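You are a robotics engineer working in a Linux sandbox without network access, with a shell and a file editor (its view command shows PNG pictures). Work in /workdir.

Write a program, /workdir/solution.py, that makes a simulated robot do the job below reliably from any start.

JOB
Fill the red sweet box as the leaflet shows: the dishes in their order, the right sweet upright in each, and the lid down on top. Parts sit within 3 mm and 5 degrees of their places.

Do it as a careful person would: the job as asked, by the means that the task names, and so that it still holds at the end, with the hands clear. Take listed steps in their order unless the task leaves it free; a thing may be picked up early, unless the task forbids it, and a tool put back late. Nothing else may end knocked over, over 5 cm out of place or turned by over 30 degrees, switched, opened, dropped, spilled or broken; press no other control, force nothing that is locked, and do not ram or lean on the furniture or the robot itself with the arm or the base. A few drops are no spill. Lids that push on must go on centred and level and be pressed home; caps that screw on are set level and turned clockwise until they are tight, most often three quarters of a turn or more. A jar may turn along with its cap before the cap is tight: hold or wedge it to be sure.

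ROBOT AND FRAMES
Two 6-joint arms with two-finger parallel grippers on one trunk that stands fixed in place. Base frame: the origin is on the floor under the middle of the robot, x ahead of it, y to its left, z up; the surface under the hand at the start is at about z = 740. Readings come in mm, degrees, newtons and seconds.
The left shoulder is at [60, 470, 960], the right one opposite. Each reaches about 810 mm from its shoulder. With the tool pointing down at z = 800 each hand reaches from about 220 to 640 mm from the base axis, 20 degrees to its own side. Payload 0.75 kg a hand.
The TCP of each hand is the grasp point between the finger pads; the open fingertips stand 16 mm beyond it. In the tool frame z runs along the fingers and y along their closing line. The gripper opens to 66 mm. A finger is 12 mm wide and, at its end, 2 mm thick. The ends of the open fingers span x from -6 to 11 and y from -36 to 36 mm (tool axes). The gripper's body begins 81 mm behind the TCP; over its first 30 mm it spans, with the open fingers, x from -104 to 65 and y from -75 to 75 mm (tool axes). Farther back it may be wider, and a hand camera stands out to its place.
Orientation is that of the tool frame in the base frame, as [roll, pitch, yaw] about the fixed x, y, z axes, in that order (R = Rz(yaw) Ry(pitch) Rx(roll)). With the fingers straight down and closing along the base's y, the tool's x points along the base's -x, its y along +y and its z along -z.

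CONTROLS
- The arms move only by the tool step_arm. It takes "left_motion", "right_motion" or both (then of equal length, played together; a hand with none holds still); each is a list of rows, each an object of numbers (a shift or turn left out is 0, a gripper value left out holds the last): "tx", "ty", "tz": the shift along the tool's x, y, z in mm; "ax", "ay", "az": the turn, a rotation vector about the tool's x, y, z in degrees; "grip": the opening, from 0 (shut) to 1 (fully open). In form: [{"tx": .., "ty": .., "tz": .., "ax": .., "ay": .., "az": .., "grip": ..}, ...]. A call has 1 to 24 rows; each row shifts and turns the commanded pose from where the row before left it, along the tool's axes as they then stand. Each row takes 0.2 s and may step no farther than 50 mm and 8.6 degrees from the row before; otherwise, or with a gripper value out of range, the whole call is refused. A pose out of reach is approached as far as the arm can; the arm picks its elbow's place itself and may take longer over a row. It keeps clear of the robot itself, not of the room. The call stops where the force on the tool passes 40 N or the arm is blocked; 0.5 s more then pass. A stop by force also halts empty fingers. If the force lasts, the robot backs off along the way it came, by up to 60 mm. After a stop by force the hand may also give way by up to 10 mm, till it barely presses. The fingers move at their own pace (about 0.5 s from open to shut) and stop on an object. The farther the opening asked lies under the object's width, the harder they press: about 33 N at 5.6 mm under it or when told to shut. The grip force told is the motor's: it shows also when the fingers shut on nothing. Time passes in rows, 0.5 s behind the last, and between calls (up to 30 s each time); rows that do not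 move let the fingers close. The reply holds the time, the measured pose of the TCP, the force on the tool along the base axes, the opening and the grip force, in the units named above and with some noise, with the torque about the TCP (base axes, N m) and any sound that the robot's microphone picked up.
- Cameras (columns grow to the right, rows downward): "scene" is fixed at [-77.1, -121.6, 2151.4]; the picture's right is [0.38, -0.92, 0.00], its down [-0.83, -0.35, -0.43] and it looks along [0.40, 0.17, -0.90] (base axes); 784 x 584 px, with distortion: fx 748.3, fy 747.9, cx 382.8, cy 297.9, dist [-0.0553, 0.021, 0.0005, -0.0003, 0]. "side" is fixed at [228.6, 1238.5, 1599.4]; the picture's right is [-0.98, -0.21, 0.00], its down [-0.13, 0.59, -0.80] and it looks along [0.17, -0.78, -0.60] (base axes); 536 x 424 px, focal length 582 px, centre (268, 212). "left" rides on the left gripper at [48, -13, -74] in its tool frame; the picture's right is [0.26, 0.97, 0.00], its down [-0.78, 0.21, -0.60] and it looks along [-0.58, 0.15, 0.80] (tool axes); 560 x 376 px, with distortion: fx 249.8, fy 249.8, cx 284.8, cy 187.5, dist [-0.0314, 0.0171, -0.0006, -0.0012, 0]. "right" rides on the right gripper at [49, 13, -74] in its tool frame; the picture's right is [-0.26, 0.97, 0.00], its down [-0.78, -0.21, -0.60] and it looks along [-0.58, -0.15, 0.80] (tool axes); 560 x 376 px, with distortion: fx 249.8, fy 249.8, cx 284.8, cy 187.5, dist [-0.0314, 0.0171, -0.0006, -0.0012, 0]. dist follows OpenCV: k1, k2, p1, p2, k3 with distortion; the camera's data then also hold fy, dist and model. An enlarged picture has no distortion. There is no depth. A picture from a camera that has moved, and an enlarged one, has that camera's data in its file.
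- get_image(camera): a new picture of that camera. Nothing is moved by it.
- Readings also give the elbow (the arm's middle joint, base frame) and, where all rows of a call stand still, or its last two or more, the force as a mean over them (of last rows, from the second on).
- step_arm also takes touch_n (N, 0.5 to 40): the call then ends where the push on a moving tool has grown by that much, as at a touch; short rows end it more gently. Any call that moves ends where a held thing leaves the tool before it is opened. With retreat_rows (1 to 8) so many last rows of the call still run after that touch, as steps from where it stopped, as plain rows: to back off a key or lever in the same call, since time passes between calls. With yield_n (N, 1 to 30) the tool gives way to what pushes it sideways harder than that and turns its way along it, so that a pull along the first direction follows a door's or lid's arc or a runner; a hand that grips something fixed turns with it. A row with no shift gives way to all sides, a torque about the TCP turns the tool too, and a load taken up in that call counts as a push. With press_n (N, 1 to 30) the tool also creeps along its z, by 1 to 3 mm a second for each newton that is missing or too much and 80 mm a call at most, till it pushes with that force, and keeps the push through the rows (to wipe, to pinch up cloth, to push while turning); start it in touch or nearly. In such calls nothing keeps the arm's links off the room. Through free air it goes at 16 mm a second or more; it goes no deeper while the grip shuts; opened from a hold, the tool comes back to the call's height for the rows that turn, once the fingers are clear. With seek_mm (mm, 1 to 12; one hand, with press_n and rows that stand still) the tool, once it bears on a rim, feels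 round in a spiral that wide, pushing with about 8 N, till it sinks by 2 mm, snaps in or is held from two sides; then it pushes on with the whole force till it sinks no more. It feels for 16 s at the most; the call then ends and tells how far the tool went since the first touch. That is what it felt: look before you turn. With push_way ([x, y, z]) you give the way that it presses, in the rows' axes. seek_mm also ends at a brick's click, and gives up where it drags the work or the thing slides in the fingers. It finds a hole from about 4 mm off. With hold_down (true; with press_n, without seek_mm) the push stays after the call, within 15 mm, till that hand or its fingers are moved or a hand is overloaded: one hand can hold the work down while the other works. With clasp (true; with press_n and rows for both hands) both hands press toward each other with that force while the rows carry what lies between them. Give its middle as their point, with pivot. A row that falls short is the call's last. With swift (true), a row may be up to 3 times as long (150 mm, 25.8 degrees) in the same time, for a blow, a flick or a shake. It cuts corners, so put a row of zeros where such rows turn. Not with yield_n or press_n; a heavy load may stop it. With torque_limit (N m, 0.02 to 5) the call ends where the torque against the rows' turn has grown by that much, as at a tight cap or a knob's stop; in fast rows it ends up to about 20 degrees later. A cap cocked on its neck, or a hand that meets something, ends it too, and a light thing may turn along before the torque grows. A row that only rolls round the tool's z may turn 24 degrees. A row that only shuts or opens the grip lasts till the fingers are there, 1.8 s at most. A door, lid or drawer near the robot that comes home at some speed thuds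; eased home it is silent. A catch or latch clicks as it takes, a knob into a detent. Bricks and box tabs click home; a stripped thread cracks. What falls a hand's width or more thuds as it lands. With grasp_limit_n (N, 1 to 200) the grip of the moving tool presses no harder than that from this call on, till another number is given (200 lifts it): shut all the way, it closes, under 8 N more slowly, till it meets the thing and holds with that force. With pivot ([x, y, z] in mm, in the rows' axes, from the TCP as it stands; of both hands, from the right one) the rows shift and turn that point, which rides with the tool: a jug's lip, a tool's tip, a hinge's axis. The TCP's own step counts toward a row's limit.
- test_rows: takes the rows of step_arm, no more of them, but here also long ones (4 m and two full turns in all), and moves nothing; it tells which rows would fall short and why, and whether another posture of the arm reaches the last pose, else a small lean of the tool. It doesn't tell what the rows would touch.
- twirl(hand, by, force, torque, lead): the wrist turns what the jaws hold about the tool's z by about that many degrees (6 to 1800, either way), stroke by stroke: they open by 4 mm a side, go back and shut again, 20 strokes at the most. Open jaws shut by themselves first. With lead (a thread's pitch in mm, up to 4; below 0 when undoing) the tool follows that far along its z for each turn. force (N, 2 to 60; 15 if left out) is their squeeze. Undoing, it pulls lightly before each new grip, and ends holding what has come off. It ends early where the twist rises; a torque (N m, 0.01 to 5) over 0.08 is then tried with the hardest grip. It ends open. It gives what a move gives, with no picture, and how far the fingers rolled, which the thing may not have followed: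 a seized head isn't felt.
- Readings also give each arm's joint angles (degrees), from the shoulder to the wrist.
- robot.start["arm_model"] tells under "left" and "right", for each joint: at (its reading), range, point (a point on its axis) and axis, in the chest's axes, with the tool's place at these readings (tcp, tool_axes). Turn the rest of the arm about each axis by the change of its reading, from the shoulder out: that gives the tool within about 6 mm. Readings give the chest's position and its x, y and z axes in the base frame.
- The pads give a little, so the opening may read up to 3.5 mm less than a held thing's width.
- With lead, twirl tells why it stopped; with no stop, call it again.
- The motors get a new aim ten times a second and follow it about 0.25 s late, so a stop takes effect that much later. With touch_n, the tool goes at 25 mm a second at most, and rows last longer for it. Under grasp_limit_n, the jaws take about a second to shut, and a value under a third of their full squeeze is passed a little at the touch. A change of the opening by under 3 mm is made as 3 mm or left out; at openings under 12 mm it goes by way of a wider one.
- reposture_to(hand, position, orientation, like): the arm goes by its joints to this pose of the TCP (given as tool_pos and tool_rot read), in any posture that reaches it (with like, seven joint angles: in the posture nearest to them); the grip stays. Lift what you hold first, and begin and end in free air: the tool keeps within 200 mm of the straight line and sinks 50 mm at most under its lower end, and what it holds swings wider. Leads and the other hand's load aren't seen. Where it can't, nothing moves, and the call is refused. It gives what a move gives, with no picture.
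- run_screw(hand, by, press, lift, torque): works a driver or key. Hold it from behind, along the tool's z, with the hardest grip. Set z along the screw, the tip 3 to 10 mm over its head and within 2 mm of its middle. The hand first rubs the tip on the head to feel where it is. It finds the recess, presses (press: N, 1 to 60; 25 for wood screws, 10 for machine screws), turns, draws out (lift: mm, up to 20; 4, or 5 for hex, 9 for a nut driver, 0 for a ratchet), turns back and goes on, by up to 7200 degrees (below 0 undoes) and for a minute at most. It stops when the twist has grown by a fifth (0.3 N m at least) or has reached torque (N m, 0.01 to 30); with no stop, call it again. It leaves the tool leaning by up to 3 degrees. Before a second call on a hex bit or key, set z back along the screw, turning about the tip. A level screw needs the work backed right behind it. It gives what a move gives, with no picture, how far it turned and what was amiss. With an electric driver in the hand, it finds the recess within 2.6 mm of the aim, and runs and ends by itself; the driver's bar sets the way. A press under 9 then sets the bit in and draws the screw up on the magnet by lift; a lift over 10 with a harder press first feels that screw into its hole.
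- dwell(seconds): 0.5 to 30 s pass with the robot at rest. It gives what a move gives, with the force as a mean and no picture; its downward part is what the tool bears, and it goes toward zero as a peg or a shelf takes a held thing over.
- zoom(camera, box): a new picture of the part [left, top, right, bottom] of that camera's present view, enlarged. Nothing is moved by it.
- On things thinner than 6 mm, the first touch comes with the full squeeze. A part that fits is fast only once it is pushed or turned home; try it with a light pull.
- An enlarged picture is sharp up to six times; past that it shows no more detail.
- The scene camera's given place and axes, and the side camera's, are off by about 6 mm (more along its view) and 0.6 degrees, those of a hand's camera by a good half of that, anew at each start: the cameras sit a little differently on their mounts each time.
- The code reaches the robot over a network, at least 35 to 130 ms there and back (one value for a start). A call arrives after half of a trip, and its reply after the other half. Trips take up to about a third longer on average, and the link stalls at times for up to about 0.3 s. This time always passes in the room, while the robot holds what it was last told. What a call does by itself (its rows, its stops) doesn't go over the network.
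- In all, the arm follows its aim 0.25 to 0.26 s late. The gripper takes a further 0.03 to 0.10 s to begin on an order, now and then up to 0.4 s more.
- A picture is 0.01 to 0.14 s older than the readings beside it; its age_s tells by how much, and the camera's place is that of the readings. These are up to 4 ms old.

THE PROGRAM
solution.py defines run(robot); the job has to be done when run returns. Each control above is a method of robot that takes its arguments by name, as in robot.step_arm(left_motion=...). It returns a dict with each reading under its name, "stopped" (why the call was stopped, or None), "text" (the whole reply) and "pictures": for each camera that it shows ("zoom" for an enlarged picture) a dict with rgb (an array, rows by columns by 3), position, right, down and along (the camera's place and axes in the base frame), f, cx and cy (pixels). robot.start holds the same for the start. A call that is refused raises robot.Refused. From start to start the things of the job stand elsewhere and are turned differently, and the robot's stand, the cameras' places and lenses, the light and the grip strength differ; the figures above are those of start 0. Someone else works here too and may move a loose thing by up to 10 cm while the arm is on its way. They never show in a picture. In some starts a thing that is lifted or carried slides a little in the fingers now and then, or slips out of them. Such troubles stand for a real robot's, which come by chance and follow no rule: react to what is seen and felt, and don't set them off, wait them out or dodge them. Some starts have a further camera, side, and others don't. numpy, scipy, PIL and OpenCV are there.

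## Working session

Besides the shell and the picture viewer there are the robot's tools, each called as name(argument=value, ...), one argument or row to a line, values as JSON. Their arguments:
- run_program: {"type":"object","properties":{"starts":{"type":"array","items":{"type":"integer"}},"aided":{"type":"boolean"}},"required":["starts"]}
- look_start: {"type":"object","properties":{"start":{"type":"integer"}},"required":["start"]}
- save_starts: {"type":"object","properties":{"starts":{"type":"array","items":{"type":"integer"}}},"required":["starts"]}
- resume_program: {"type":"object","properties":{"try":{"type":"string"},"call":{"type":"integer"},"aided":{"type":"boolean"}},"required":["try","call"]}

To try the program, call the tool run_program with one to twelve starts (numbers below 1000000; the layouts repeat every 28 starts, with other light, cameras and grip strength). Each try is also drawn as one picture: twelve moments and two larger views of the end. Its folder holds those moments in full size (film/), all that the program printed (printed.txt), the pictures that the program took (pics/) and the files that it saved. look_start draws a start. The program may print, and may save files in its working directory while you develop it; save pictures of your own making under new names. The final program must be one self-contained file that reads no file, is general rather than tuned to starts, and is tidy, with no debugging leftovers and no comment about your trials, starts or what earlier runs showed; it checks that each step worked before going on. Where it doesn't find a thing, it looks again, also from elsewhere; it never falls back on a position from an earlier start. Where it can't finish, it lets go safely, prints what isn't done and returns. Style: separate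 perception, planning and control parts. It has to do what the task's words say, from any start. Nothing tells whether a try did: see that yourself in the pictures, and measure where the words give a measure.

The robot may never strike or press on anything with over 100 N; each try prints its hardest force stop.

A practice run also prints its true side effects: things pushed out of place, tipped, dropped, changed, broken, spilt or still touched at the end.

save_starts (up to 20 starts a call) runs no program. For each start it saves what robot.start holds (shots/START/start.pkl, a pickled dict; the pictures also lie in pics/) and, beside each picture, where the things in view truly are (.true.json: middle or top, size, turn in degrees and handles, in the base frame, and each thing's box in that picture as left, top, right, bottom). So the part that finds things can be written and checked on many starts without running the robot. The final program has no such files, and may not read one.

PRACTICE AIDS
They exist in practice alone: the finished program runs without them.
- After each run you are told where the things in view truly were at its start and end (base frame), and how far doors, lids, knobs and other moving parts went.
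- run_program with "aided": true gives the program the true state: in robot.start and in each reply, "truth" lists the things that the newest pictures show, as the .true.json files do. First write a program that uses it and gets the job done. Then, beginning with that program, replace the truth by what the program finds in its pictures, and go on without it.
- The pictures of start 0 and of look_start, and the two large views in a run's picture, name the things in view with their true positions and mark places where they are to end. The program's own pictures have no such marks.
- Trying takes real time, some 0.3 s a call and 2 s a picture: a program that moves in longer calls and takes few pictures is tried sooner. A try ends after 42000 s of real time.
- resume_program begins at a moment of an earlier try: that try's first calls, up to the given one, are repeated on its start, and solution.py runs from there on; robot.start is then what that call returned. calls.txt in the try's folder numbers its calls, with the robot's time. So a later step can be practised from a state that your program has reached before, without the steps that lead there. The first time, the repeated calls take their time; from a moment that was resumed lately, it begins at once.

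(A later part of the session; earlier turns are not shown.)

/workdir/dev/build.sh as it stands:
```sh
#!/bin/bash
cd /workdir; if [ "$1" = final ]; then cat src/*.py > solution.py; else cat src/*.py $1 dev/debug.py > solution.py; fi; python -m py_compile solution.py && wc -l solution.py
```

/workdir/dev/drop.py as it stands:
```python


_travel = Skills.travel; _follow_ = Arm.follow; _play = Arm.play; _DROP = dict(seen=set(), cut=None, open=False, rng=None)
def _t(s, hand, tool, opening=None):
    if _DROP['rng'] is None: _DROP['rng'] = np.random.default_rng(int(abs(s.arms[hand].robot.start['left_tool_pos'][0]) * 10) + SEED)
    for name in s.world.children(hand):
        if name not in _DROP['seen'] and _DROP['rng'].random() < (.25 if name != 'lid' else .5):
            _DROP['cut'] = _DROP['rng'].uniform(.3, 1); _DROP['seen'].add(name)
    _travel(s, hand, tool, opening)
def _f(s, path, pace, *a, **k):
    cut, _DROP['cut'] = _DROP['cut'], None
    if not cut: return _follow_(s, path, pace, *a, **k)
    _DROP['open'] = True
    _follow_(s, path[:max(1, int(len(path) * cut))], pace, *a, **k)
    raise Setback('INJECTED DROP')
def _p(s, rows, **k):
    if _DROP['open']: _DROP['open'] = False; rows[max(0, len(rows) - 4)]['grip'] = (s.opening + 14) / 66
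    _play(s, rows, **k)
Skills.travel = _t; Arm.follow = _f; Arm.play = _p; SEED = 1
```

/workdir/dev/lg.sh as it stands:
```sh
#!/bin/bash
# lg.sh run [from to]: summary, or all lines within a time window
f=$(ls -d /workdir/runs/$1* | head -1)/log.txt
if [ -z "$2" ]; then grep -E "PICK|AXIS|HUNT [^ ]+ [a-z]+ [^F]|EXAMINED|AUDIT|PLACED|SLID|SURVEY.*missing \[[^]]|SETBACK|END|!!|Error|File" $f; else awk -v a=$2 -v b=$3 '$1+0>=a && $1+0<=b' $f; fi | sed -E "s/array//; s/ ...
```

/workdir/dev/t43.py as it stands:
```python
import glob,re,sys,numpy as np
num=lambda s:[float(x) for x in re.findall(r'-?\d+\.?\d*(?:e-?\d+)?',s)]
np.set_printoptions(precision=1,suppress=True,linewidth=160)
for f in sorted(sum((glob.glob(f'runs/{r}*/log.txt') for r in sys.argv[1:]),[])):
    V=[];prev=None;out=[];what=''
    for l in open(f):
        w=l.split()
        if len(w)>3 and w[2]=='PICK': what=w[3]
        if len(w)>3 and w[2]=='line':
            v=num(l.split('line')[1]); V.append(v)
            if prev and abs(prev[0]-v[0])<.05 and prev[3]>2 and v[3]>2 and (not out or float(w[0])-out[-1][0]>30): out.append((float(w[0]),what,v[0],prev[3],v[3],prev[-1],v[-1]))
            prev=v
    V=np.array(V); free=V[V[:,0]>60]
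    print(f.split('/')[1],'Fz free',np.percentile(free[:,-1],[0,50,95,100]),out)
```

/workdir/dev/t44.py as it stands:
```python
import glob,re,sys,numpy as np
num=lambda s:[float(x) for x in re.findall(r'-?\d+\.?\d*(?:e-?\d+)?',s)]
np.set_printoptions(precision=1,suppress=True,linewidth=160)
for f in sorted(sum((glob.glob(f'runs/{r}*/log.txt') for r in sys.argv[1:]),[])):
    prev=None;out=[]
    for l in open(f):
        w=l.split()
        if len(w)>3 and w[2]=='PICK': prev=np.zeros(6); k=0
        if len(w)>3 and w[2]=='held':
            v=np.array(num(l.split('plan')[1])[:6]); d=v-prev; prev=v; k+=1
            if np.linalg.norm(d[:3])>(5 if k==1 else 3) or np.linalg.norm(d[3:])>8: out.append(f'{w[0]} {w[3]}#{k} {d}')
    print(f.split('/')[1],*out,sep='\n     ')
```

run_program(
  starts=[7,12,14,19,28,35],
  aided=true,
)

```text
start 7: the program ran to its end; ended at 1110 s after 811 calls; force stops 0; side effects: none; picture: runs/019_start7/film.png
truly, at the start (base frame, mm): lacquer sweet box middle [567.0, 136.0, 748.0], turned -85.0 degrees; white centre dish middle [397.0, 194.0, 753.0], turned -85.0 degrees; pink fan dish middle [480.0, 561.0, 753.0], turned -104.0 degrees; yellow fan dish middle [360.0, 299.0, 753.0], turned -83.0 degrees; green fan dish middle [606.0, 407.0, 753.0], turned 157.0 degrees; blue fan dish middle [355.0, 465.0, 753.0], turned -70.0 degrees; orange fan dish middle [469.0, 329.0, 753.0], turned -80.0 degrees; purple fan dish middle [676.0, 533.0, 753.0], turned 3.0 degrees; small mooncake middle [456.0, -177.0, 753.0], turned 101.0 degrees; green tea cake middle [441.0, -51.0, 753.0], turned -70.0 degrees; taro cake middle [634.0, -370.0, 749.0], turned 123.0 degrees; red foil sweet middle [353.0, 116.0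, 754.0], turned 51.0 degrees; sesame ball middle [405.0, -378.0, 753.0], turned -53.0 degrees; almond cake middle [396.0, -247.0, 754.0], turned -41.0 degrees; peach bun middle [330.0, 12.0, 754.0], turned -146.0 degrees; sweet box lid middle [594.0, -162.0, 770.0], turned -84.0 degrees
truly, at the end (base frame, mm): lacquer sweet box middle [507.0, 217.0, 748.0], turned -86.0 degrees; white centre dish middle [507.0, 216.0, 758.0], turned -25.0 degrees; pink fan dish middle [569.0, 221.0, 758.0], turned -86.0 degrees; yellow fan dish middle [534.0, 273.0, 758.0], turned -25.0 degrees; green fan dish middle [472.0, 269.0, 758.0], turned 35.0 degrees; blue fan dish middle [444.0, 211.0, 758.0], turned 94.0 degrees; orange fan dish middle [480.0, 161.0, 758.0], turned 155.0 degrees; purple fan dish middle [543.0, 165.0, 758.0], turned -146.0 degrees; small mooncake middle [507.0, 217.0, 758.0], turned 156.0 degrees; green tea cake middle [570.0, 220.0, 758.0], turned 4.0 degrees; taro cake middle [533.0, 273.0, 758.0], turned -171.0 degrees; red foil sweet middle [472.0, 268.0, 759.0], turned 128.0 degrees; sesame ball middle [446.0, 212.0, 762.0], turned 27.0 degrees; almond cake middle [481.0, 161.0, 757.0], turned 59.0 degrees; peach bun middle [543.0, 165.0, 763.0], turned -135.0 degrees; sweet box lid middle [507.0, 216.0, 779.0], turned -26.0 degrees
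The box is filled and shut.

start 12: the program ran to its end; ended at 941 s after 681 calls; force stops 0; side effects: none; picture: runs/019_start12/film.png
truly, at the start (base frame, mm): lacquer sweet box middle [506.0, 48.0, 748.0], turned -68.0 degrees; white centre dish middle [314.0, 143.0, 753.0], turned -79.0 degrees; pink fan dish middle [427.0, 417.0, 753.0], turned -87.0 degrees; yellow fan dish middle [304.0, 277.0, 753.0], turned 166.0 degrees; green fan dish middle [563.0, 276.0, 753.0], turned -44.0 degrees; blue fan dish middle [353.0, 528.0, 753.0], turned 158.0 degrees; orange fan dish middle [427.0, 291.0, 753.0], turned -80.0 degrees; purple fan dish middle [542.0, 485.0, 753.0], turned 68.0 degrees; small mooncake middle [389.0, -225.0, 755.0], turned -78.0 degrees; green tea cake middle [349.0, -34.0, 755.0], turned -78.0 degrees; taro cake middle [391.0, -453.0, 749.0], turned -26.0 degrees; red foil sweet middle [320.0, 16.0, 756.0], turned -74.0 degrees; sesame ball middle [558.0, -463.0, 753.0], turned -21.0 degrees; almond cake middle [412.0, -150.0, 752.0], turned -79.0 degrees; peach bun middle [341.0, -100.0, 760.0], turned 146.0 degrees; sweet box lid middle [582.0, -239.0, 770.0], turned -79.0 degrees
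truly, at the end (base frame, mm): lacquer sweet box middle [467.0, 129.0, 748.0], turned -68.0 degrees; white centre dish middle [467.0, 129.0, 758.0], turned -68.0 degrees; pink fan dish middle [525.0, 152.0, 758.0], turned -68.0 degrees; yellow fan dish middle [476.0, 190.0, 758.0], turned -8.0 degrees; green fan dish middle [419.0, 167.0, 758.0], turned 52.0 degrees; blue fan dish middle [410.0, 105.0, 758.0], turned 112.0 degrees; orange fan dish middle [458.0, 67.0, 758.0], turned 172.0 degrees; purple fan dish middle [515.0, 91.0, 758.0], turned -128.0 degrees; small mooncake middle [468.0, 129.0, 758.0], turned -72.0 degrees; green tea cake middle [524.0, 153.0, 758.0], turned -48.0 degrees; taro cake middle [475.0, 191.0, 758.0], turned 49.0 degrees; red foil sweet middle [417.0, 166.0, 759.0], turned -60.0 degrees; sesame ball middle [410.0, 106.0, 762.0], turned 61.0 degrees; almond cake middle [458.0, 67.0, 757.0], turned -72.0 degrees; peach bun middle [514.0, 91.0, 763.0], turned 161.0 degrees; sweet box lid middle [467.0, 130.0, 779.0], turned -8.0 degrees
The box is filled and shut.

start 14: the program ran to its end; ended at 988 s after 746 calls; force stops 0; side effects: none; picture: runs/019_start14/film.png
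truly, at the start (base frame, mm): lacquer sweet box middle [501.0, 125.0, 748.0], turned -78.0 degrees; white centre dish middle [289.0, 224.0, 753.0], turned -56.0 degrees; pink fan dish middle [401.0, 440.0, 753.0], turned -149.0 degrees; yellow fan dish middle [279.0, 318.0, 753.0], turned 17.0 degrees; green fan dish middle [528.0, 362.0, 753.0], turned -82.0 degrees; blue fan dish middle [264.0, 557.0, 753.0], turned 179.0 degrees; orange fan dish middle [398.0, 294.0, 753.0], turned -78.0 degrees; purple fan dish middle [565.0, 549.0, 753.0], turned 85.0 degrees; small mooncake middle [324.0, -137.0, 755.0], turned 176.0 degrees; green tea cake middle [317.0, 26.0, 755.0], turned -79.0 degrees; red foil sweet middle [353.0, 151.0, 750.0], turned 45.0 degrees; sesame ball middle [362.0, -329.0, 759.0], turned 143.0 degrees; almond cake middle [319.0, -212.0, 748.0], turned -129.0 degrees; peach bun middle [307.0, -53.0, 760.0], turned 44.0 degrees; sweet box lid middle [547.0, -130.0, 770.0], turned -74.0 degrees; long sweet board middle [342.0, -102.0, 743.0], turned -79.0 degrees
truly, at the end (base frame, mm): lacquer sweet box middle [482.0, 159.0, 748.0], turned -78.0 degrees; white centre dish middle [482.0, 159.0, 758.0], turned -78.0 degrees; pink fan dish middle [544.0, 171.0, 758.0], turned -78.0 degrees; yellow fan dish middle [501.0, 219.0, 758.0], turned -18.0 degrees; green fan dish middle [441.0, 205.0, 758.0], turned 42.0 degrees; blue fan dish middle [422.0, 146.0, 758.0], turned 103.0 degrees; orange fan dish middle [464.0, 100.0, 758.0], turned 162.0 degrees; purple fan dish middle [523.0, 113.0, 758.0], turned -138.0 degrees; small mooncake middle [482.0, 159.0, 758.0], turned -179.0 degrees; green tea cake middle [543.0, 171.0, 758.0], turned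 -51.0 degrees; taro cake middle [500.0, 219.0, 758.0], turned 169.0 degrees; red foil sweet middle [442.0, 204.0, 759.0], turned 107.0 degrees; sesame ball middle [420.0, 146.0, 762.0], turned -160.0 degrees; almond cake middle [464.0, 100.0, 757.0], turned 131.0 degrees; peach bun middle [523.0, 112.0, 763.0], turned 63.0 degrees; sweet box lid middle [482.0, 159.0, 779.0], turned -18.0 degrees
The box is filled and shut.

start 19: the program ran to its end; ended at 1167 s after 852 calls; force stops 0; side effects: none; picture: runs/019_start19/film.png
truly, at the start (base frame, mm): lacquer sweet box middle [494.0, 75.0, 748.0], turned -85.0 degrees; white centre dish middle [315.0, 156.0, 753.0], turned -82.0 degrees; pink fan dish middle [531.0, 547.0, 753.0], turned -125.0 degrees; yellow fan dish middle [299.0, 262.0, 753.0], turned -116.0 degrees; green fan dish middle [544.0, 281.0, 753.0], turned -84.0 degrees; blue fan dish middle [349.0, 543.0, 753.0], turned 35.0 degrees; orange fan dish middle [450.0, 293.0, 753.0], turned -88.0 degrees; purple fan dish middle [666.0, 368.0, 753.0], turned 1.0 degrees; small mooncake middle [310.0, -219.0, 749.0], turned -53.0 degrees; green tea cake middle [292.0, -74.0, 749.0], turned -91.0 degrees; taro cake middle [475.0, -467.0, 749.0], turned 41.0 degrees; red foil sweet middle [329.0, 88.0, 756.0], turned 12.0 degrees; sesame ball middle [441.0, -111.0, 755.0], turned 95.0 degrees; almond cake middle [450.0, -385.0, 748.0], turned -127.0 degrees; peach bun middle [319.0, 27.0, 760.0], turned 76.0 degrees; sweet box lid middle [536.0, -209.0, 770.0], turned -79.0 degrees
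truly, at the end (base frame, mm): lacquer sweet box middle [451.0, 132.0, 748.0], turned -85.0 degrees; white centre dish middle [452.0, 132.0, 758.0], turned -86.0 degrees; pink fan dish middle [514.0, 137.0, 758.0], turned -86.0 degrees; yellow fan dish middle [479.0, 189.0, 758.0], turned -25.0 degrees; green fan dish middle [416.0, 184.0, 758.0], turned 35.0 degrees; blue fan dish middle [389.0, 128.0, 758.0], turned 95.0 degrees; orange fan dish middle [425.0, 76.0, 758.0], turned 154.0 degrees; purple fan dish middle [487.0, 81.0, 758.0], turned -146.0 degrees; small mooncake middle [452.0, 132.0, 758.0], turned -28.0 degrees; green tea cake middle [513.0, 137.0, 758.0], turned -79.0 degrees; taro cake middle [478.0, 189.0, 758.0], turned 94.0 degrees; red foil sweet middle [415.0, 184.0, 759.0], turned 24.0 degrees; sesame ball middle [389.0, 127.0, 762.0], turned 18.0 degrees; almond cake middle [425.0, 77.0, 757.0], turned -138.0 degrees; peach bun middle [486.0, 81.0, 763.0], turned 96.0 degrees; sweet box lid middle [452.0, 133.0, 779.0], turned -86.0 degrees
The box is filled and shut.

start 28: the program ran to its end; ended at 1047 s after 769 calls; force stops 0; side effects: none; picture: runs/019_start28/film.png
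truly, at the start (base frame, mm): lacquer sweet box middle [552.0, 136.0, 748.0], turned -84.0 degrees; white centre dish middle [386.0, 155.0, 753.0], turned -59.0 degrees; pink fan dish middle [475.0, 516.0, 753.0], turned -106.0 degrees; yellow fan dish middle [383.0, 319.0, 753.0], turned 118.0 degrees; green fan dish middle [557.0, 375.0, 753.0], turned -84.0 degrees; blue fan dish middle [372.0, 483.0, 753.0], turned -75.0 degrees; orange fan dish middle [477.0, 367.0, 753.0], turned -88.0 degrees; purple fan dish middle [669.0, 501.0, 753.0], turned 17.0 degrees; small mooncake middle [657.0, -70.0, 749.0], turned 71.0 degrees; green tea cake middle [292.0, 331.0, 749.0], turned -47.0 degrees; taro cake middle [379.0, -366.0, 755.0], turned 97.0 degrees; red foil sweet middle [329.0, 72.0, 754.0], turned -114.0 degrees; sesame ball middle [417.0, -18.0, 753.0], turned -68.0 degrees; almond cake middle [504.0, -55.0, 748.0], turned -47.0 degrees; peach bun middle [332.0, -96.0, 757.0], turned 156.0 degrees; sweet box lid middle [599.0, -239.0, 770.0], turned 10.0 degrees
truly, at the end (base frame, mm): lacquer sweet box middle [490.0, 189.0, 748.0], turned -84.0 degrees; white centre dish middle [490.0, 188.0, 758.0], turned -23.0 degrees; pink fan dish middle [552.0, 195.0, 758.0], turned -84.0 degrees; yellow fan dish middle [515.0, 246.0, 758.0], turned -24.0 degrees; green fan dish middle [453.0, 239.0, 758.0], turned 36.0 degrees; blue fan dish middle [427.0, 183.0, 758.0], turned 96.0 degrees; orange fan dish middle [466.0, 131.0, 758.0], turned 156.0 degrees; purple fan dish middle [527.0, 138.0, 758.0], turned -144.0 degrees; small mooncake middle [489.0, 189.0, 758.0], turned 138.0 degrees; green tea cake middle [552.0, 195.0, 758.0], turned -48.0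 degrees; taro cake middle [513.0, 246.0, 758.0], turned 155.0 degrees; red foil sweet middle [453.0, 239.0, 759.0], turned -73.0 degrees; sesame ball middle [428.0, 183.0, 762.0], turned -53.0 degrees; almond cake middle [465.0, 131.0, 757.0], turned 50.0 degrees; peach bun middle [528.0, 139.0, 763.0], turned 160.0 degrees; sweet box lid middle [490.0, 188.0, 779.0], turned 96.0 degrees
The box is filled and shut.

start 35: the program ran to its end; ended at 1020 s after 732 calls; force stops 0; side effects: none; picture: runs/019_start35/film.png
truly, at the start (base frame, mm): lacquer sweet box middle [567.0, 136.0, 748.0], turned -85.0 degrees; white centre dish middle [397.0, 194.0, 753.0], turned -85.0 degrees; pink fan dish middle [480.0, 561.0, 753.0], turned -104.0 degrees; yellow fan dish middle [360.0, 299.0, 753.0], turned -83.0 degrees; green fan dish middle [606.0, 407.0, 753.0], turned 157.0 degrees; blue fan dish middle [355.0, 465.0, 753.0], turned -70.0 degrees; orange fan dish middle [469.0, 329.0, 753.0], turned -80.0 degrees; purple fan dish middle [676.0, 533.0, 753.0], turned 3.0 degrees; small mooncake middle [456.0, -177.0, 753.0], turned 101.0 degrees; green tea cake middle [441.0, -51.0, 753.0], turned -70.0 degrees; taro cake middle [634.0, -370.0, 749.0], turned 123.0 degrees; red foil sweet middle [353.0, 116.0, 754.0], turned 51.0 degrees; sesame ball middle [405.0, -378.0, 753.0], turned -53.0 degrees; almond cake middle [396.0, -247.0, 754.0], turned -41.0 degrees; peach bun middle [330.0, 12.0, 754.0], turned -146.0 degrees; sweet box lid middle [594.0, -162.0, 770.0], turned -84.0 degrees
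truly, at the end (base frame, mm): lacquer sweet box middle [505.0, 218.0, 748.0], turned -86.0 degrees; white centre dish middle [505.0, 218.0, 758.0], turned -26.0 degrees; pink fan dish middle [568.0, 222.0, 758.0], turned -86.0 degrees; yellow fan dish middle [532.0, 274.0, 758.0], turned -26.0 degrees; green fan dish middle [470.0, 271.0, 758.0], turned 34.0 degrees; blue fan dish middle [442.0, 213.0, 758.0], turned 94.0 degrees; orange fan dish middle [479.0, 161.0, 758.0], turned 154.0 degrees; purple fan dish middle [541.0, 167.0, 758.0], turned -146.0 degrees; small mooncake middle [505.0, 217.0, 758.0], turned 166.0 degrees; green tea cake middle [567.0, 222.0, 758.0], turned 4.0 degrees; taro cake middle [532.0, 273.0, 758.0], turned 165.0 degrees; red foil sweet middle [469.0, 269.0, 759.0], turned 127.0 degrees; sesame ball middle [443.0, 213.0, 762.0], turned 19.0 degrees; almond cake middle [478.0, 160.0, 757.0], turned 18.0 degrees; peach bun middle [541.0, 166.0, 763.0], turned -135.0 degrees; sweet box lid middle [506.0, 218.0, 779.0], turned -26.0 degrees
The box is filled and shut.
```

```bash
cd /workdir && for s in 7 12 14 19 28 35; do echo == $s; dev/lg.sh 019_start$s | grep -E "SETBACK|END|!!|HUNT|missing" | head -8; done; python dev/t40.py 019 | head -9; python dev/t43.py 019 | cut -c1-300; python dev/t44.py 019 | xargs; cp solution.py dev/good_019.py; dev/build.sh dev/drop.py
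```

```text
== 7
 494.9 c351 SETBACK taro is not where it was
1109.6 c811 END real 1060 cpu 162
== 12
 941.4 c681 END real 876 cpu 126
== 14
 590.2 c458 HUNT p185 sesame [ 360.9, -326.6, 760.8], 155, 0 TRUE [362, -329, 759] 0 143.0
 987.8 c746 END real 935 cpu 134
== 19
 515.0 c378 SETBACK taro is not where it was
 825.6 c597 HUNT p270 sesame [390.7, 124.8, 767. ], 0, -3 TRUE [389, 127, 762] 0 18.0
 983.1 c726 HUNT p327 peach [485.8, 76.6, 746.4], 0, 19 TRUE [486, 81, 763] 0 96.0
1166.5 c852 END real 1147 cpu 182
== 28
 750.2 c557 !! left hand out of reach, approached as far as the arm can: row 1 row 1: the arm would meet the robots body; short by 6.0 mm and 1.0 degrees
 750.2 c557 SETBACK the left arm fell short
1046.5 c768 END real 984 cpu 156
== 35
 112.8 c85 SETBACK green is not where it was
1020.4 c732 END real 978 cpu 148
placing 1 42 est [0.5 0.8 1.1 1.6 2.4 4.4] true [0.7 1.  1.4 1.8 2.5 4.3]
placing 2 4 est [0.9 1.1 1.3 1.4 1.4 1.4] true [1.2 1.4 1.7 2.2 2.4 2.4]
true-est 0.18 0.54 [0.9 0.9 0.9 1.  1.1 1.2]
0 0.7 18 0.84 [1.1 1.3 1.4 1.8]
0.7 1.1 13 1.04 [1.3 1.5 1.5 1.6]
1.1 1.5 8 1.45 [1.5 1.8 2.4 2.5]
1.5 1.9 3 1.77 [1.3 1.6 2.4]
1.9 2.3 2 1.57 [1.3 1.8]
2.3 9 2 2.75 [1.2 4.3]
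019_start12 Fz free [-4.1 -1.3  1.3  1.8] []
019_start14 Fz free [-3.2 -1.4  1.1  2.4] [(534.2, 'tea', 31.5, 2.2, 2.1, 1.3, 1.2)]
019_start19 Fz free [-4.9 -1.8  1.1  1.8] []
019_start28 Fz free [-3.8 -1.4  0.9  3. ] [(208.0, 'pink', 73.3, 7.2, 2.8, 0.2, -1.2)]
019_start35 Fz free [-4.1 -1.5  1.   2. ] []
019_start7 Fz free [-4.6 -1.5  1.2  2.7] [(259.9, 'purple', 46.6, 3.9, 3.0, -0.6, -0.3), (1093.4, 'lid', 99.7, 3.8, 3.9, -0.7, -1.5)]
019_start12 019_start14 384.4 mooncake#1 [-2.9 0. 5.4 0. 0.5 0. ] 019_start19 019_start28 019_start35 019_start7
2592 solution.py
```

run_program(
  starts=[30,32,36,38,41,44],
  aided=true,
)

```text
start 30: the program ran to its end; ended at 1532 s after 1203 calls; force stops 0; side effects: none; picture: runs/020_start30/film.png
truly, at the start (base frame, mm): lacquer sweet box middle [523.0, 72.0, 748.0], turned -89.0 degrees; white centre dish middle [346.0, 203.0, 753.0], turned 175.0 degrees; pink fan dish middle [540.0, 449.0, 753.0], turned -95.0 degrees; yellow fan dish middle [393.0, 307.0, 753.0], turned 50.0 degrees; green fan dish middle [636.0, 310.0, 753.0], turned -122.0 degrees; blue fan dish middle [446.0, 489.0, 753.0], turned -81.0 degrees; orange fan dish middle [514.0, 330.0, 753.0], turned -90.0 degrees; purple fan dish middle [751.0, 467.0, 753.0], turned 0.0 degrees; small mooncake middle [372.0, -179.0, 754.0], turned -15.0 degrees; green tea cake middle [374.0, -261.0, 749.0], turned 78.0 degrees; taro cake middle [309.0, -87.0, 753.0], turned 139.0 degrees; red foil sweet middle [319.0, 77.0, 752.0], turned 12.0 degrees; sesame ball middle [304.0, 13.0, 753.0], turned -62.0 degrees; almond cake middle [401.0, -423.0, 748.0], turned 71.0 degrees; peach bun middle [302.0, -153.0, 757.0], turned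 128.0 degrees; sweet box lid middle [528.0, -203.0, 770.0], turned -98.0 degrees
truly, at the end (base frame, mm): lacquer sweet box middle [498.0, 174.0, 748.0], turned -89.0 degrees; white centre dish middle [499.0, 174.0, 758.0], turned -149.0 degrees; pink fan dish middle [560.0, 175.0, 758.0], turned -89.0 degrees; yellow fan dish middle [528.0, 229.0, 758.0], turned -29.0 degrees; green fan dish middle [466.0, 227.0, 758.0], turned 31.0 degrees; blue fan dish middle [436.0, 172.0, 758.0], turned 91.0 degrees; orange fan dish middle [469.0, 119.0, 758.0], turned 151.0 degrees; purple fan dish middle [530.0, 121.0, 758.0], turned -149.0 degrees; small mooncake middle [498.0, 174.0, 758.0], turned 50.0 degrees; green tea cake middle [559.0, 176.0, 758.0], turned 155.0 degrees; taro cake middle [530.0, 229.0, 758.0], turned 139.0 degrees; red foil sweet middle [466.0, 227.0, 759.0], turned 95.0 degrees; sesame ball middle [437.0, 172.0, 762.0], turned -39.0 degrees; almond cake middle [401.0, -423.0, 748.0], turned 71.0 degrees; peach bun middle [415.0, -99.0, 752.0], turned 38.0 degrees; sweet box lid middle [528.0, -203.0, 770.0], turned -98.0 degrees
Not in place: peach, almond, lid

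start 32: the program ran to its end; ended at 2064 s after 1713 calls; force stops 0; side effects: none; picture: runs/020_start32/film.png
truly, at the start (base frame, mm): lacquer sweet box middle [525.0, 29.0, 748.0], turned -90.0 degrees; white centre dish middle [318.0, 106.0, 753.0], turned 101.0 degrees; pink fan dish middle [535.0, 405.0, 753.0], turned 102.0 degrees; yellow fan dish middle [355.0, 225.0, 753.0], turned 96.0 degrees; green fan dish middle [566.0, 217.0, 753.0], turned -89.0 degrees; blue fan dish middle [351.0, 381.0, 753.0], turned -86.0 degrees; orange fan dish middle [475.0, 242.0, 753.0], turned -102.0 degrees; purple fan dish middle [743.0, 273.0, 753.0], turned -108.0 degrees; small mooncake middle [346.0, -469.0, 749.0], turned 16.0 degrees; green tea cake middle [651.0, -143.0, 749.0], turned -8.0 degrees; taro cake middle [336.0, -376.0, 755.0], turned -67.0 degrees; red foil sweet middle [332.0, 3.0, 756.0], turned 21.0 degrees; sesame ball middle [532.0, -212.0, 753.0], turned 140.0 degrees; almond cake middle [373.0, -254.0, 754.0], turned -93.0 degrees; peach bun middle [315.0, -70.0, 757.0], turned 133.0 degrees; sweet box lid middle [525.0, -367.0, 770.0], turned 91.0 degrees
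truly, at the end (base frame, mm): lacquer sweet box middle [478.0, 184.0, 748.0], turned -92.0 degrees; white centre dish middle [478.0, 185.0, 758.0], turned 148.0 degrees; pink fan dish middle [541.0, 181.0, 758.0], turned -92.0 degrees; yellow fan dish middle [511.0, 238.0, 758.0], turned -32.0 degrees; green fan dish middle [450.0, 240.0, 758.0], turned 28.0 degrees; blue fan dish middle [416.0, 186.0, 758.0], turned 88.0 degrees; orange fan dish middle [446.0, 131.0, 758.0], turned 148.0 degrees; purple fan dish middle [507.0, 130.0, 758.0], turned -152.0 degrees; small mooncake middle [478.0, 185.0, 758.0], turned 145.0 degrees; green tea cake middle [540.0, 182.0, 758.0], turned 46.0 degrees; taro cake middle [510.0, 238.0, 758.0], turned -52.0 degrees; red foil sweet middle [450.0, 238.0, 759.0], turned 57.0 degrees; sesame ball middle [415.0, 186.0, 762.0], turned -167.0 degrees; almond cake middle [373.0, -254.0, 754.0], turned -93.0 degrees; peach bun middle [486.0, 41.0, 752.0], turned 18.0 degrees; sweet box lid middle [525.0, -367.0, 770.0], turned 91.0 degrees
Not in place: peach, almond, lid

start 36: the program ran to its end; ended at 2148 s after 1666 calls; force stops 0; side effects: none; picture: runs/020_start36/film.png
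truly, at the start (base frame, mm): lacquer sweet box middle [594.0, 79.0, 748.0], turned -70.0 degrees; white centre dish middle [358.0, 143.0, 753.0], turned -87.0 degrees; pink fan dish middle [453.0, 453.0, 753.0], turned -77.0 degrees; yellow fan dish middle [351.0, 288.0, 753.0], turned -109.0 degrees; green fan dish middle [625.0, 287.0, 753.0], turned -12.0 degrees; blue fan dish middle [348.0, 435.0, 753.0], turned -125.0 degrees; orange fan dish middle [475.0, 288.0, 753.0], turned -45.0 degrees; purple fan dish middle [596.0, 478.0, 753.0], turned 51.0 degrees; small mooncake middle [446.0, -207.0, 754.0], turned -21.0 degrees; green tea cake middle [387.0, 0.0, 752.0], turned 124.0 degrees; taro cake middle [456.0, -55.0, 755.0], turned -81.0 degrees; red foil sweet middle [389.0, 73.0, 756.0], turned 57.0 degrees; sesame ball middle [411.0, -98.0, 755.0], turned -104.0 degrees; almond cake middle [466.0, -354.0, 748.0], turned 16.0 degrees; peach bun middle [419.0, 169.0, 754.0], turned 106.0 degrees; sweet box lid middle [643.0, -221.0, 770.0], turned -78.0 degrees
truly, at the end (base frame, mm): lacquer sweet box middle [549.0, 318.0, 748.0], turned -72.0 degrees; white centre dish middle [548.0, 317.0, 758.0], turned -72.0 degrees; pink fan dish middle [608.0, 337.0, 758.0], turned -71.0 degrees; yellow fan dish middle [562.0, 379.0, 758.0], turned -12.0 degrees; green fan dish middle [502.0, 359.0, 758.0], turned 49.0 degrees; blue fan dish middle [490.0, 297.0, 758.0], turned 108.0 degrees; orange fan dish middle [537.0, 256.0, 758.0], turned 168.0 degrees; purple fan dish middle [596.0, 276.0, 758.0], turned -132.0 degrees; small mooncake middle [549.0, 317.0, 758.0], turned -22.0 degrees; green tea cake middle [608.0, 337.0, 758.0], turned -172.0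 degrees; taro cake middle [563.0, 379.0, 758.0], turned -99.0 degrees; red foil sweet middle [502.0, 359.0, 759.0], turned 89.0 degrees; sesame ball middle [491.0, 297.0, 762.0], turned -73.0 degrees; almond cake middle [466.0, -354.0, 748.0], turned 16.0 degrees; peach bun middle [539.0, 152.0, 752.0], turned 1.0 degrees; sweet box lid middle [643.0, -221.0, 770.0], turned -78.0 degrees
Not in place: peach, almond, lid

start 38: the program ran to its end; ended at 1267 s after 926 calls; force stops 0; side effects: none; picture: runs/020_start38/film.png
truly, at the start (base frame, mm): lacquer sweet box middle [512.0, 103.0, 748.0], turned -90.0 degrees; white centre dish middle [301.0, 288.0, 753.0], turned 101.0 degrees; pink fan dish middle [439.0, 428.0, 753.0], turned -83.0 degrees; yellow fan dish middle [326.0, 414.0, 753.0], turned 177.0 degrees; green fan dish middle [587.0, 320.0, 753.0], turned -77.0 degrees; blue fan dish middle [382.0, 556.0, 753.0], turned -171.0 degrees; orange fan dish middle [421.0, 305.0, 753.0], turned -93.0 degrees; purple fan dish middle [526.0, 530.0, 753.0], turned -94.0 degrees; small mooncake middle [349.0, -192.0, 753.0], turned -159.0 degrees; green tea cake middle [338.0, 212.0, 749.0], turned -35.0 degrees; taro cake middle [361.0, -295.0, 753.0], turned 110.0 degrees; red foil sweet middle [298.0, 151.0, 750.0], turned 107.0 degrees; sesame ball middle [324.0, -135.0, 753.0], turned -131.0 degrees; almond cake middle [513.0, -234.0, 748.0], turned 38.0 degrees; peach bun middle [320.0, -54.0, 754.0], turned -117.0 degrees; sweet box lid middle [662.0, -146.0, 770.0], turned -175.0 degrees
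truly, at the end (base frame, mm): lacquer sweet box middle [495.0, 156.0, 748.0], turned -90.0 degrees; white centre dish middle [495.0, 155.0, 758.0], turned 29.0 degrees; pink fan dish middle [557.0, 156.0, 758.0], turned -90.0 degrees; yellow fan dish middle [527.0, 210.0, 758.0], turned -30.0 degrees; green fan dish middle [464.0, 210.0, 758.0], turned 29.0 degrees; blue fan dish middle [433.0, 157.0, 758.0], turned 90.0 degrees; orange fan dish middle [463.0, 103.0, 758.0], turned 150.0 degrees; purple fan dish middle [527.0, 102.0, 758.0], turned -150.0 degrees; small mooncake middle [495.0, 154.0, 758.0], turned -169.0 degrees; green tea cake middle [557.0, 156.0, 758.0], turned -36.0 degrees; taro cake middle [527.0, 209.0, 758.0], turned 104.0 degrees; red foil sweet middle [464.0, 210.0, 759.0], turned 128.0 degrees; sesame ball middle [434.0, 156.0, 762.0], turned -86.0 degrees; almond cake middle [465.0, 103.0, 757.0], turned 22.0 degrees; peach bun middle [527.0, 102.0, 763.0], turned -125.0 degrees; sweet box lid middle [744.0, -150.0, 770.0], turned -175.0 degrees
Not in place: lid

start 41: the program ran to its end; ended at 1338 s after 1165 calls; force stops 0; side effects: none; picture: runs/020_start41/film.png
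truly, at the start (base frame, mm): lacquer sweet box middle [513.0, 82.0, 748.0], turned -87.0 degrees; white centre dish middle [308.0, 173.0, 753.0], turned -93.0 degrees; pink fan dish middle [484.0, 442.0, 753.0], turned -103.0 degrees; yellow fan dish middle [329.0, 292.0, 753.0], turned -70.0 degrees; green fan dish middle [539.0, 305.0, 753.0], turned -96.0 degrees; blue fan dish middle [361.0, 433.0, 753.0], turned -45.0 degrees; orange fan dish middle [445.0, 293.0, 753.0], turned -91.0 degrees; purple fan dish middle [647.0, 417.0, 753.0], turned -69.0 degrees; small mooncake middle [361.0, -273.0, 755.0], turned 107.0 degrees; green tea cake middle [303.0, -120.0, 752.0], turned -47.0 degrees; taro cake middle [435.0, -448.0, 749.0], turned 49.0 degrees; red foil sweet middle [292.0, 69.0, 753.0], turned -154.0 degrees; sesame ball middle [365.0, -87.0, 759.0], turned 91.0 degrees; almond cake middle [515.0, -421.0, 748.0], turned -70.0 degrees; peach bun middle [363.0, -214.0, 760.0], turned 168.0 degrees; sweet box lid middle [577.0, -207.0, 770.0], turned -84.0 degrees
truly, at the end (base frame, mm): lacquer sweet box middle [466.0, 119.0, 748.0], turned -87.0 degrees; white centre dish middle [467.0, 120.0, 758.0], turned -87.0 degrees; pink fan dish middle [528.0, 122.0, 758.0], turned -87.0 degrees; yellow fan dish middle [496.0, 175.0, 758.0], turned -27.0 degrees; green fan dish middle [432.0, 171.0, 758.0], turned 33.0 degrees; blue fan dish middle [404.0, 117.0, 758.0], turned 93.0 degrees; orange fan dish middle [437.0, 65.0, 758.0], turned 153.0 degrees; purple fan dish middle [501.0, 67.0, 758.0], turned -147.0 degrees; small mooncake middle [466.0, 121.0, 758.0], turned 158.0 degrees; green tea cake middle [528.0, 122.0, 758.0], turned -31.0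 degrees; taro cake middle [496.0, 175.0, 758.0], turned 142.0 degrees; red foil sweet middle [338.0, 159.0, 754.0], turned 32.0 degrees; sesame ball middle [405.0, 116.0, 762.0], turned 124.0 degrees; almond cake middle [515.0, -421.0, 748.0], turned -70.0 degrees; peach bun middle [363.0, -211.0, 760.0], turned 168.0 degrees; sweet box lid middle [577.0, -207.0, 770.0], turned -84.0 degrees
Not in place: foil, peach, almond, lid

start 44: the program ran to its end; ended at 1590 s after 1099 calls; force stops 0; side effects: none; picture: runs/020_start44/film.png
truly, at the start (base frame, mm): lacquer sweet box middle [525.0, 22.0, 748.0], turned -88.0 degrees; white centre dish middle [346.0, 136.0, 753.0], turned -84.0 degrees; pink fan dish middle [495.0, 482.0, 753.0], turned -114.0 degrees; yellow fan dish middle [388.0, 255.0, 753.0], turned -75.0 degrees; green fan dish middle [605.0, 262.0, 753.0], turned -98.0 degrees; blue fan dish middle [378.0, 424.0, 753.0], turned -102.0 degrees; orange fan dish middle [484.0, 226.0, 753.0], turned -93.0 degrees; purple fan dish middle [725.0, 356.0, 753.0], turned -21.0 degrees; small mooncake middle [376.0, -413.0, 754.0], turned -21.0 degrees; green tea cake middle [377.0, -57.0, 755.0], turned -170.0 degrees; taro cake middle [359.0, -185.0, 755.0], turned 49.0 degrees; red foil sweet middle [371.0, 41.0, 756.0], turned -6.0 degrees; sesame ball middle [286.0, -174.0, 753.0], turned 122.0 degrees; almond cake middle [372.0, -291.0, 754.0], turned -12.0 degrees; peach bun middle [378.0, -121.0, 760.0], turned -63.0 degrees; sweet box lid middle [556.0, -280.0, 770.0], turned -89.0 degrees
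truly, at the end (base frame, mm): lacquer sweet box middle [525.0, 21.0, 748.0], turned -89.0 degrees; white centre dish middle [525.0, 21.0, 758.0], turned -28.0 degrees; pink fan dish middle [650.0, 131.0, 766.0], turned -53.0 degrees; yellow fan dish middle [556.0, 76.0, 758.0], turned -29.0 degrees; green fan dish middle [493.0, 74.0, 758.0], turned 31.0 degrees; blue fan dish middle [378.0, 424.0, 753.0], turned -102.0 degrees; orange fan dish middle [484.0, 226.0, 753.0], turned -93.0 degrees; purple fan dish middle [725.0, 356.0, 753.0], turned -21.0 degrees; small mooncake middle [376.0, -413.0, 754.0], turned -21.0 degrees; green tea cake middle [377.0, -57.0, 755.0], turned -170.0 degrees; taro cake middle [359.0, -185.0, 755.0], turned 49.0 degrees; red foil sweet middle [371.0, 41.0, 756.0], turned -6.0 degrees; sesame ball middle [286.0, -174.0, 753.0], turned 122.0 degrees; almond cake middle [372.0, -291.0, 754.0], turned -12.0 degrees; peach bun middle [378.0, -121.0, 760.0], turned -63.0 degrees; sweet box lid middle [556.0, -280.0, 770.0], turned -89.0 degrees
Not in place: pink, purple, orange, blue, mooncake, taro, tea, sesame, foil, peach, almond, lid
```

```bash
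cd /workdir && wc -l src/*.py && ls dev runs 2>/dev/null | head -150
```

```text
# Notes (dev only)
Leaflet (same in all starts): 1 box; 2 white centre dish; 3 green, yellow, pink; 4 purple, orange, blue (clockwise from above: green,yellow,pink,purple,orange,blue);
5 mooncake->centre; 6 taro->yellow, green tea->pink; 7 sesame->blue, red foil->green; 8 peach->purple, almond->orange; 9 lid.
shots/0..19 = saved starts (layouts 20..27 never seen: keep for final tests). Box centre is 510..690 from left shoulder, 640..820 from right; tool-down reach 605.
Arm = ViperX/ALOHA2 (upper 300+60 offset, fore 300, wrist->TCP 200); dev/base.py has fk/ik + experiment helper X. Calls start from last COMMANDED pose.
Joint hysteresis (q-qcmd, deg): q1 +-.36, q2 .7+-.8, q3 -.25+-.55, q4..6 +-.25; decaying dither (8 rows) gives ~0.8mm sigma. runs/004_start0 has close-ups (*.png+*.pkl).
Keep prints short (run_program replies are long). Sim runs about real time.
   117 src/a_geometry.py
   340 src/b_parts.py
    73 src/c_kinematics.py
   264 src/d_vision.py
   300 src/e_world.py
   426 src/f_eyes.py
   360 src/g_planning.py
   147 src/h_control.py
   271 src/i_skills.py
   201 src/j_job.py
  2499 total
dev:
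b1.pkl
b1.py
b10.py
b11.py
b12.py
b2.py
b3.py
b4.py
b5.py
b6.py
b7.py
b8.pkl
b8.py
b9.py
ba.py
ba0.pkl
ba1.pkl
ba2.pkl
base.py
build.sh
cams0.pkl
cands0.pkl
cands1.pkl
crop.py
debug.py
drop.py
e.py
e1.py
e2.py
e3.py
e4.py
ed.py
fix0.pkl
fix1.pkl
fix10.pkl
fix11.pkl
fix12.pkl
fix13.pkl
fix14.pkl
fix15.pkl
fix16.pkl
fix17.pkl
fix18.pkl
fix19.pkl
fix2.pkl
fix3.pkl
fix4.pkl
fix5.pkl
fix6.pkl
fix7.pkl
fix8.pkl
fix9.pkl
good_019.py
hunts.pkl
lg.sh
lib.py
m1.png
m2.png
m3.png
mont.py
o0
o1
o1.txt
o2.txt
plot.py
show.py
src_011
t1.py
t10.py
t11.py
t12.py
t13.py
t14.py
t15.py
t16.py
t17.py
t18.py
t19.py
t2.py
t20.py
t21.py
t22.py
t23.py
t24.py
t25.py
t26.py
t27.py
t3.py
t30.pkl
t30.py
t31.py
t32.py
t33.py
t34.py
t35.py
t36.py
t37.py
t4.py
t40.py
t41.py
t42.py
t43.py
t44.py
t45.py
t46.py
t47.py
t48.py
t49.py
t5.py
t50.py
t6.py
t7.py
t8.py
t9.py
v0.py
x.py

runs:
002_start0
003_start0
004_start0
005_start12
005_start3
006_start0
008_start12
009_start12
010_start12
011_start12
011_start3
011_start7
012_start14
012_start19
012_start2
013_start0
013_start14
013_start19
013_start3
013_start5
013_start7
014_start31
014_start33
014_start35
014_start42
014_start47
015_start1
015_start11
015_start15
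015_start17
015_start4
```

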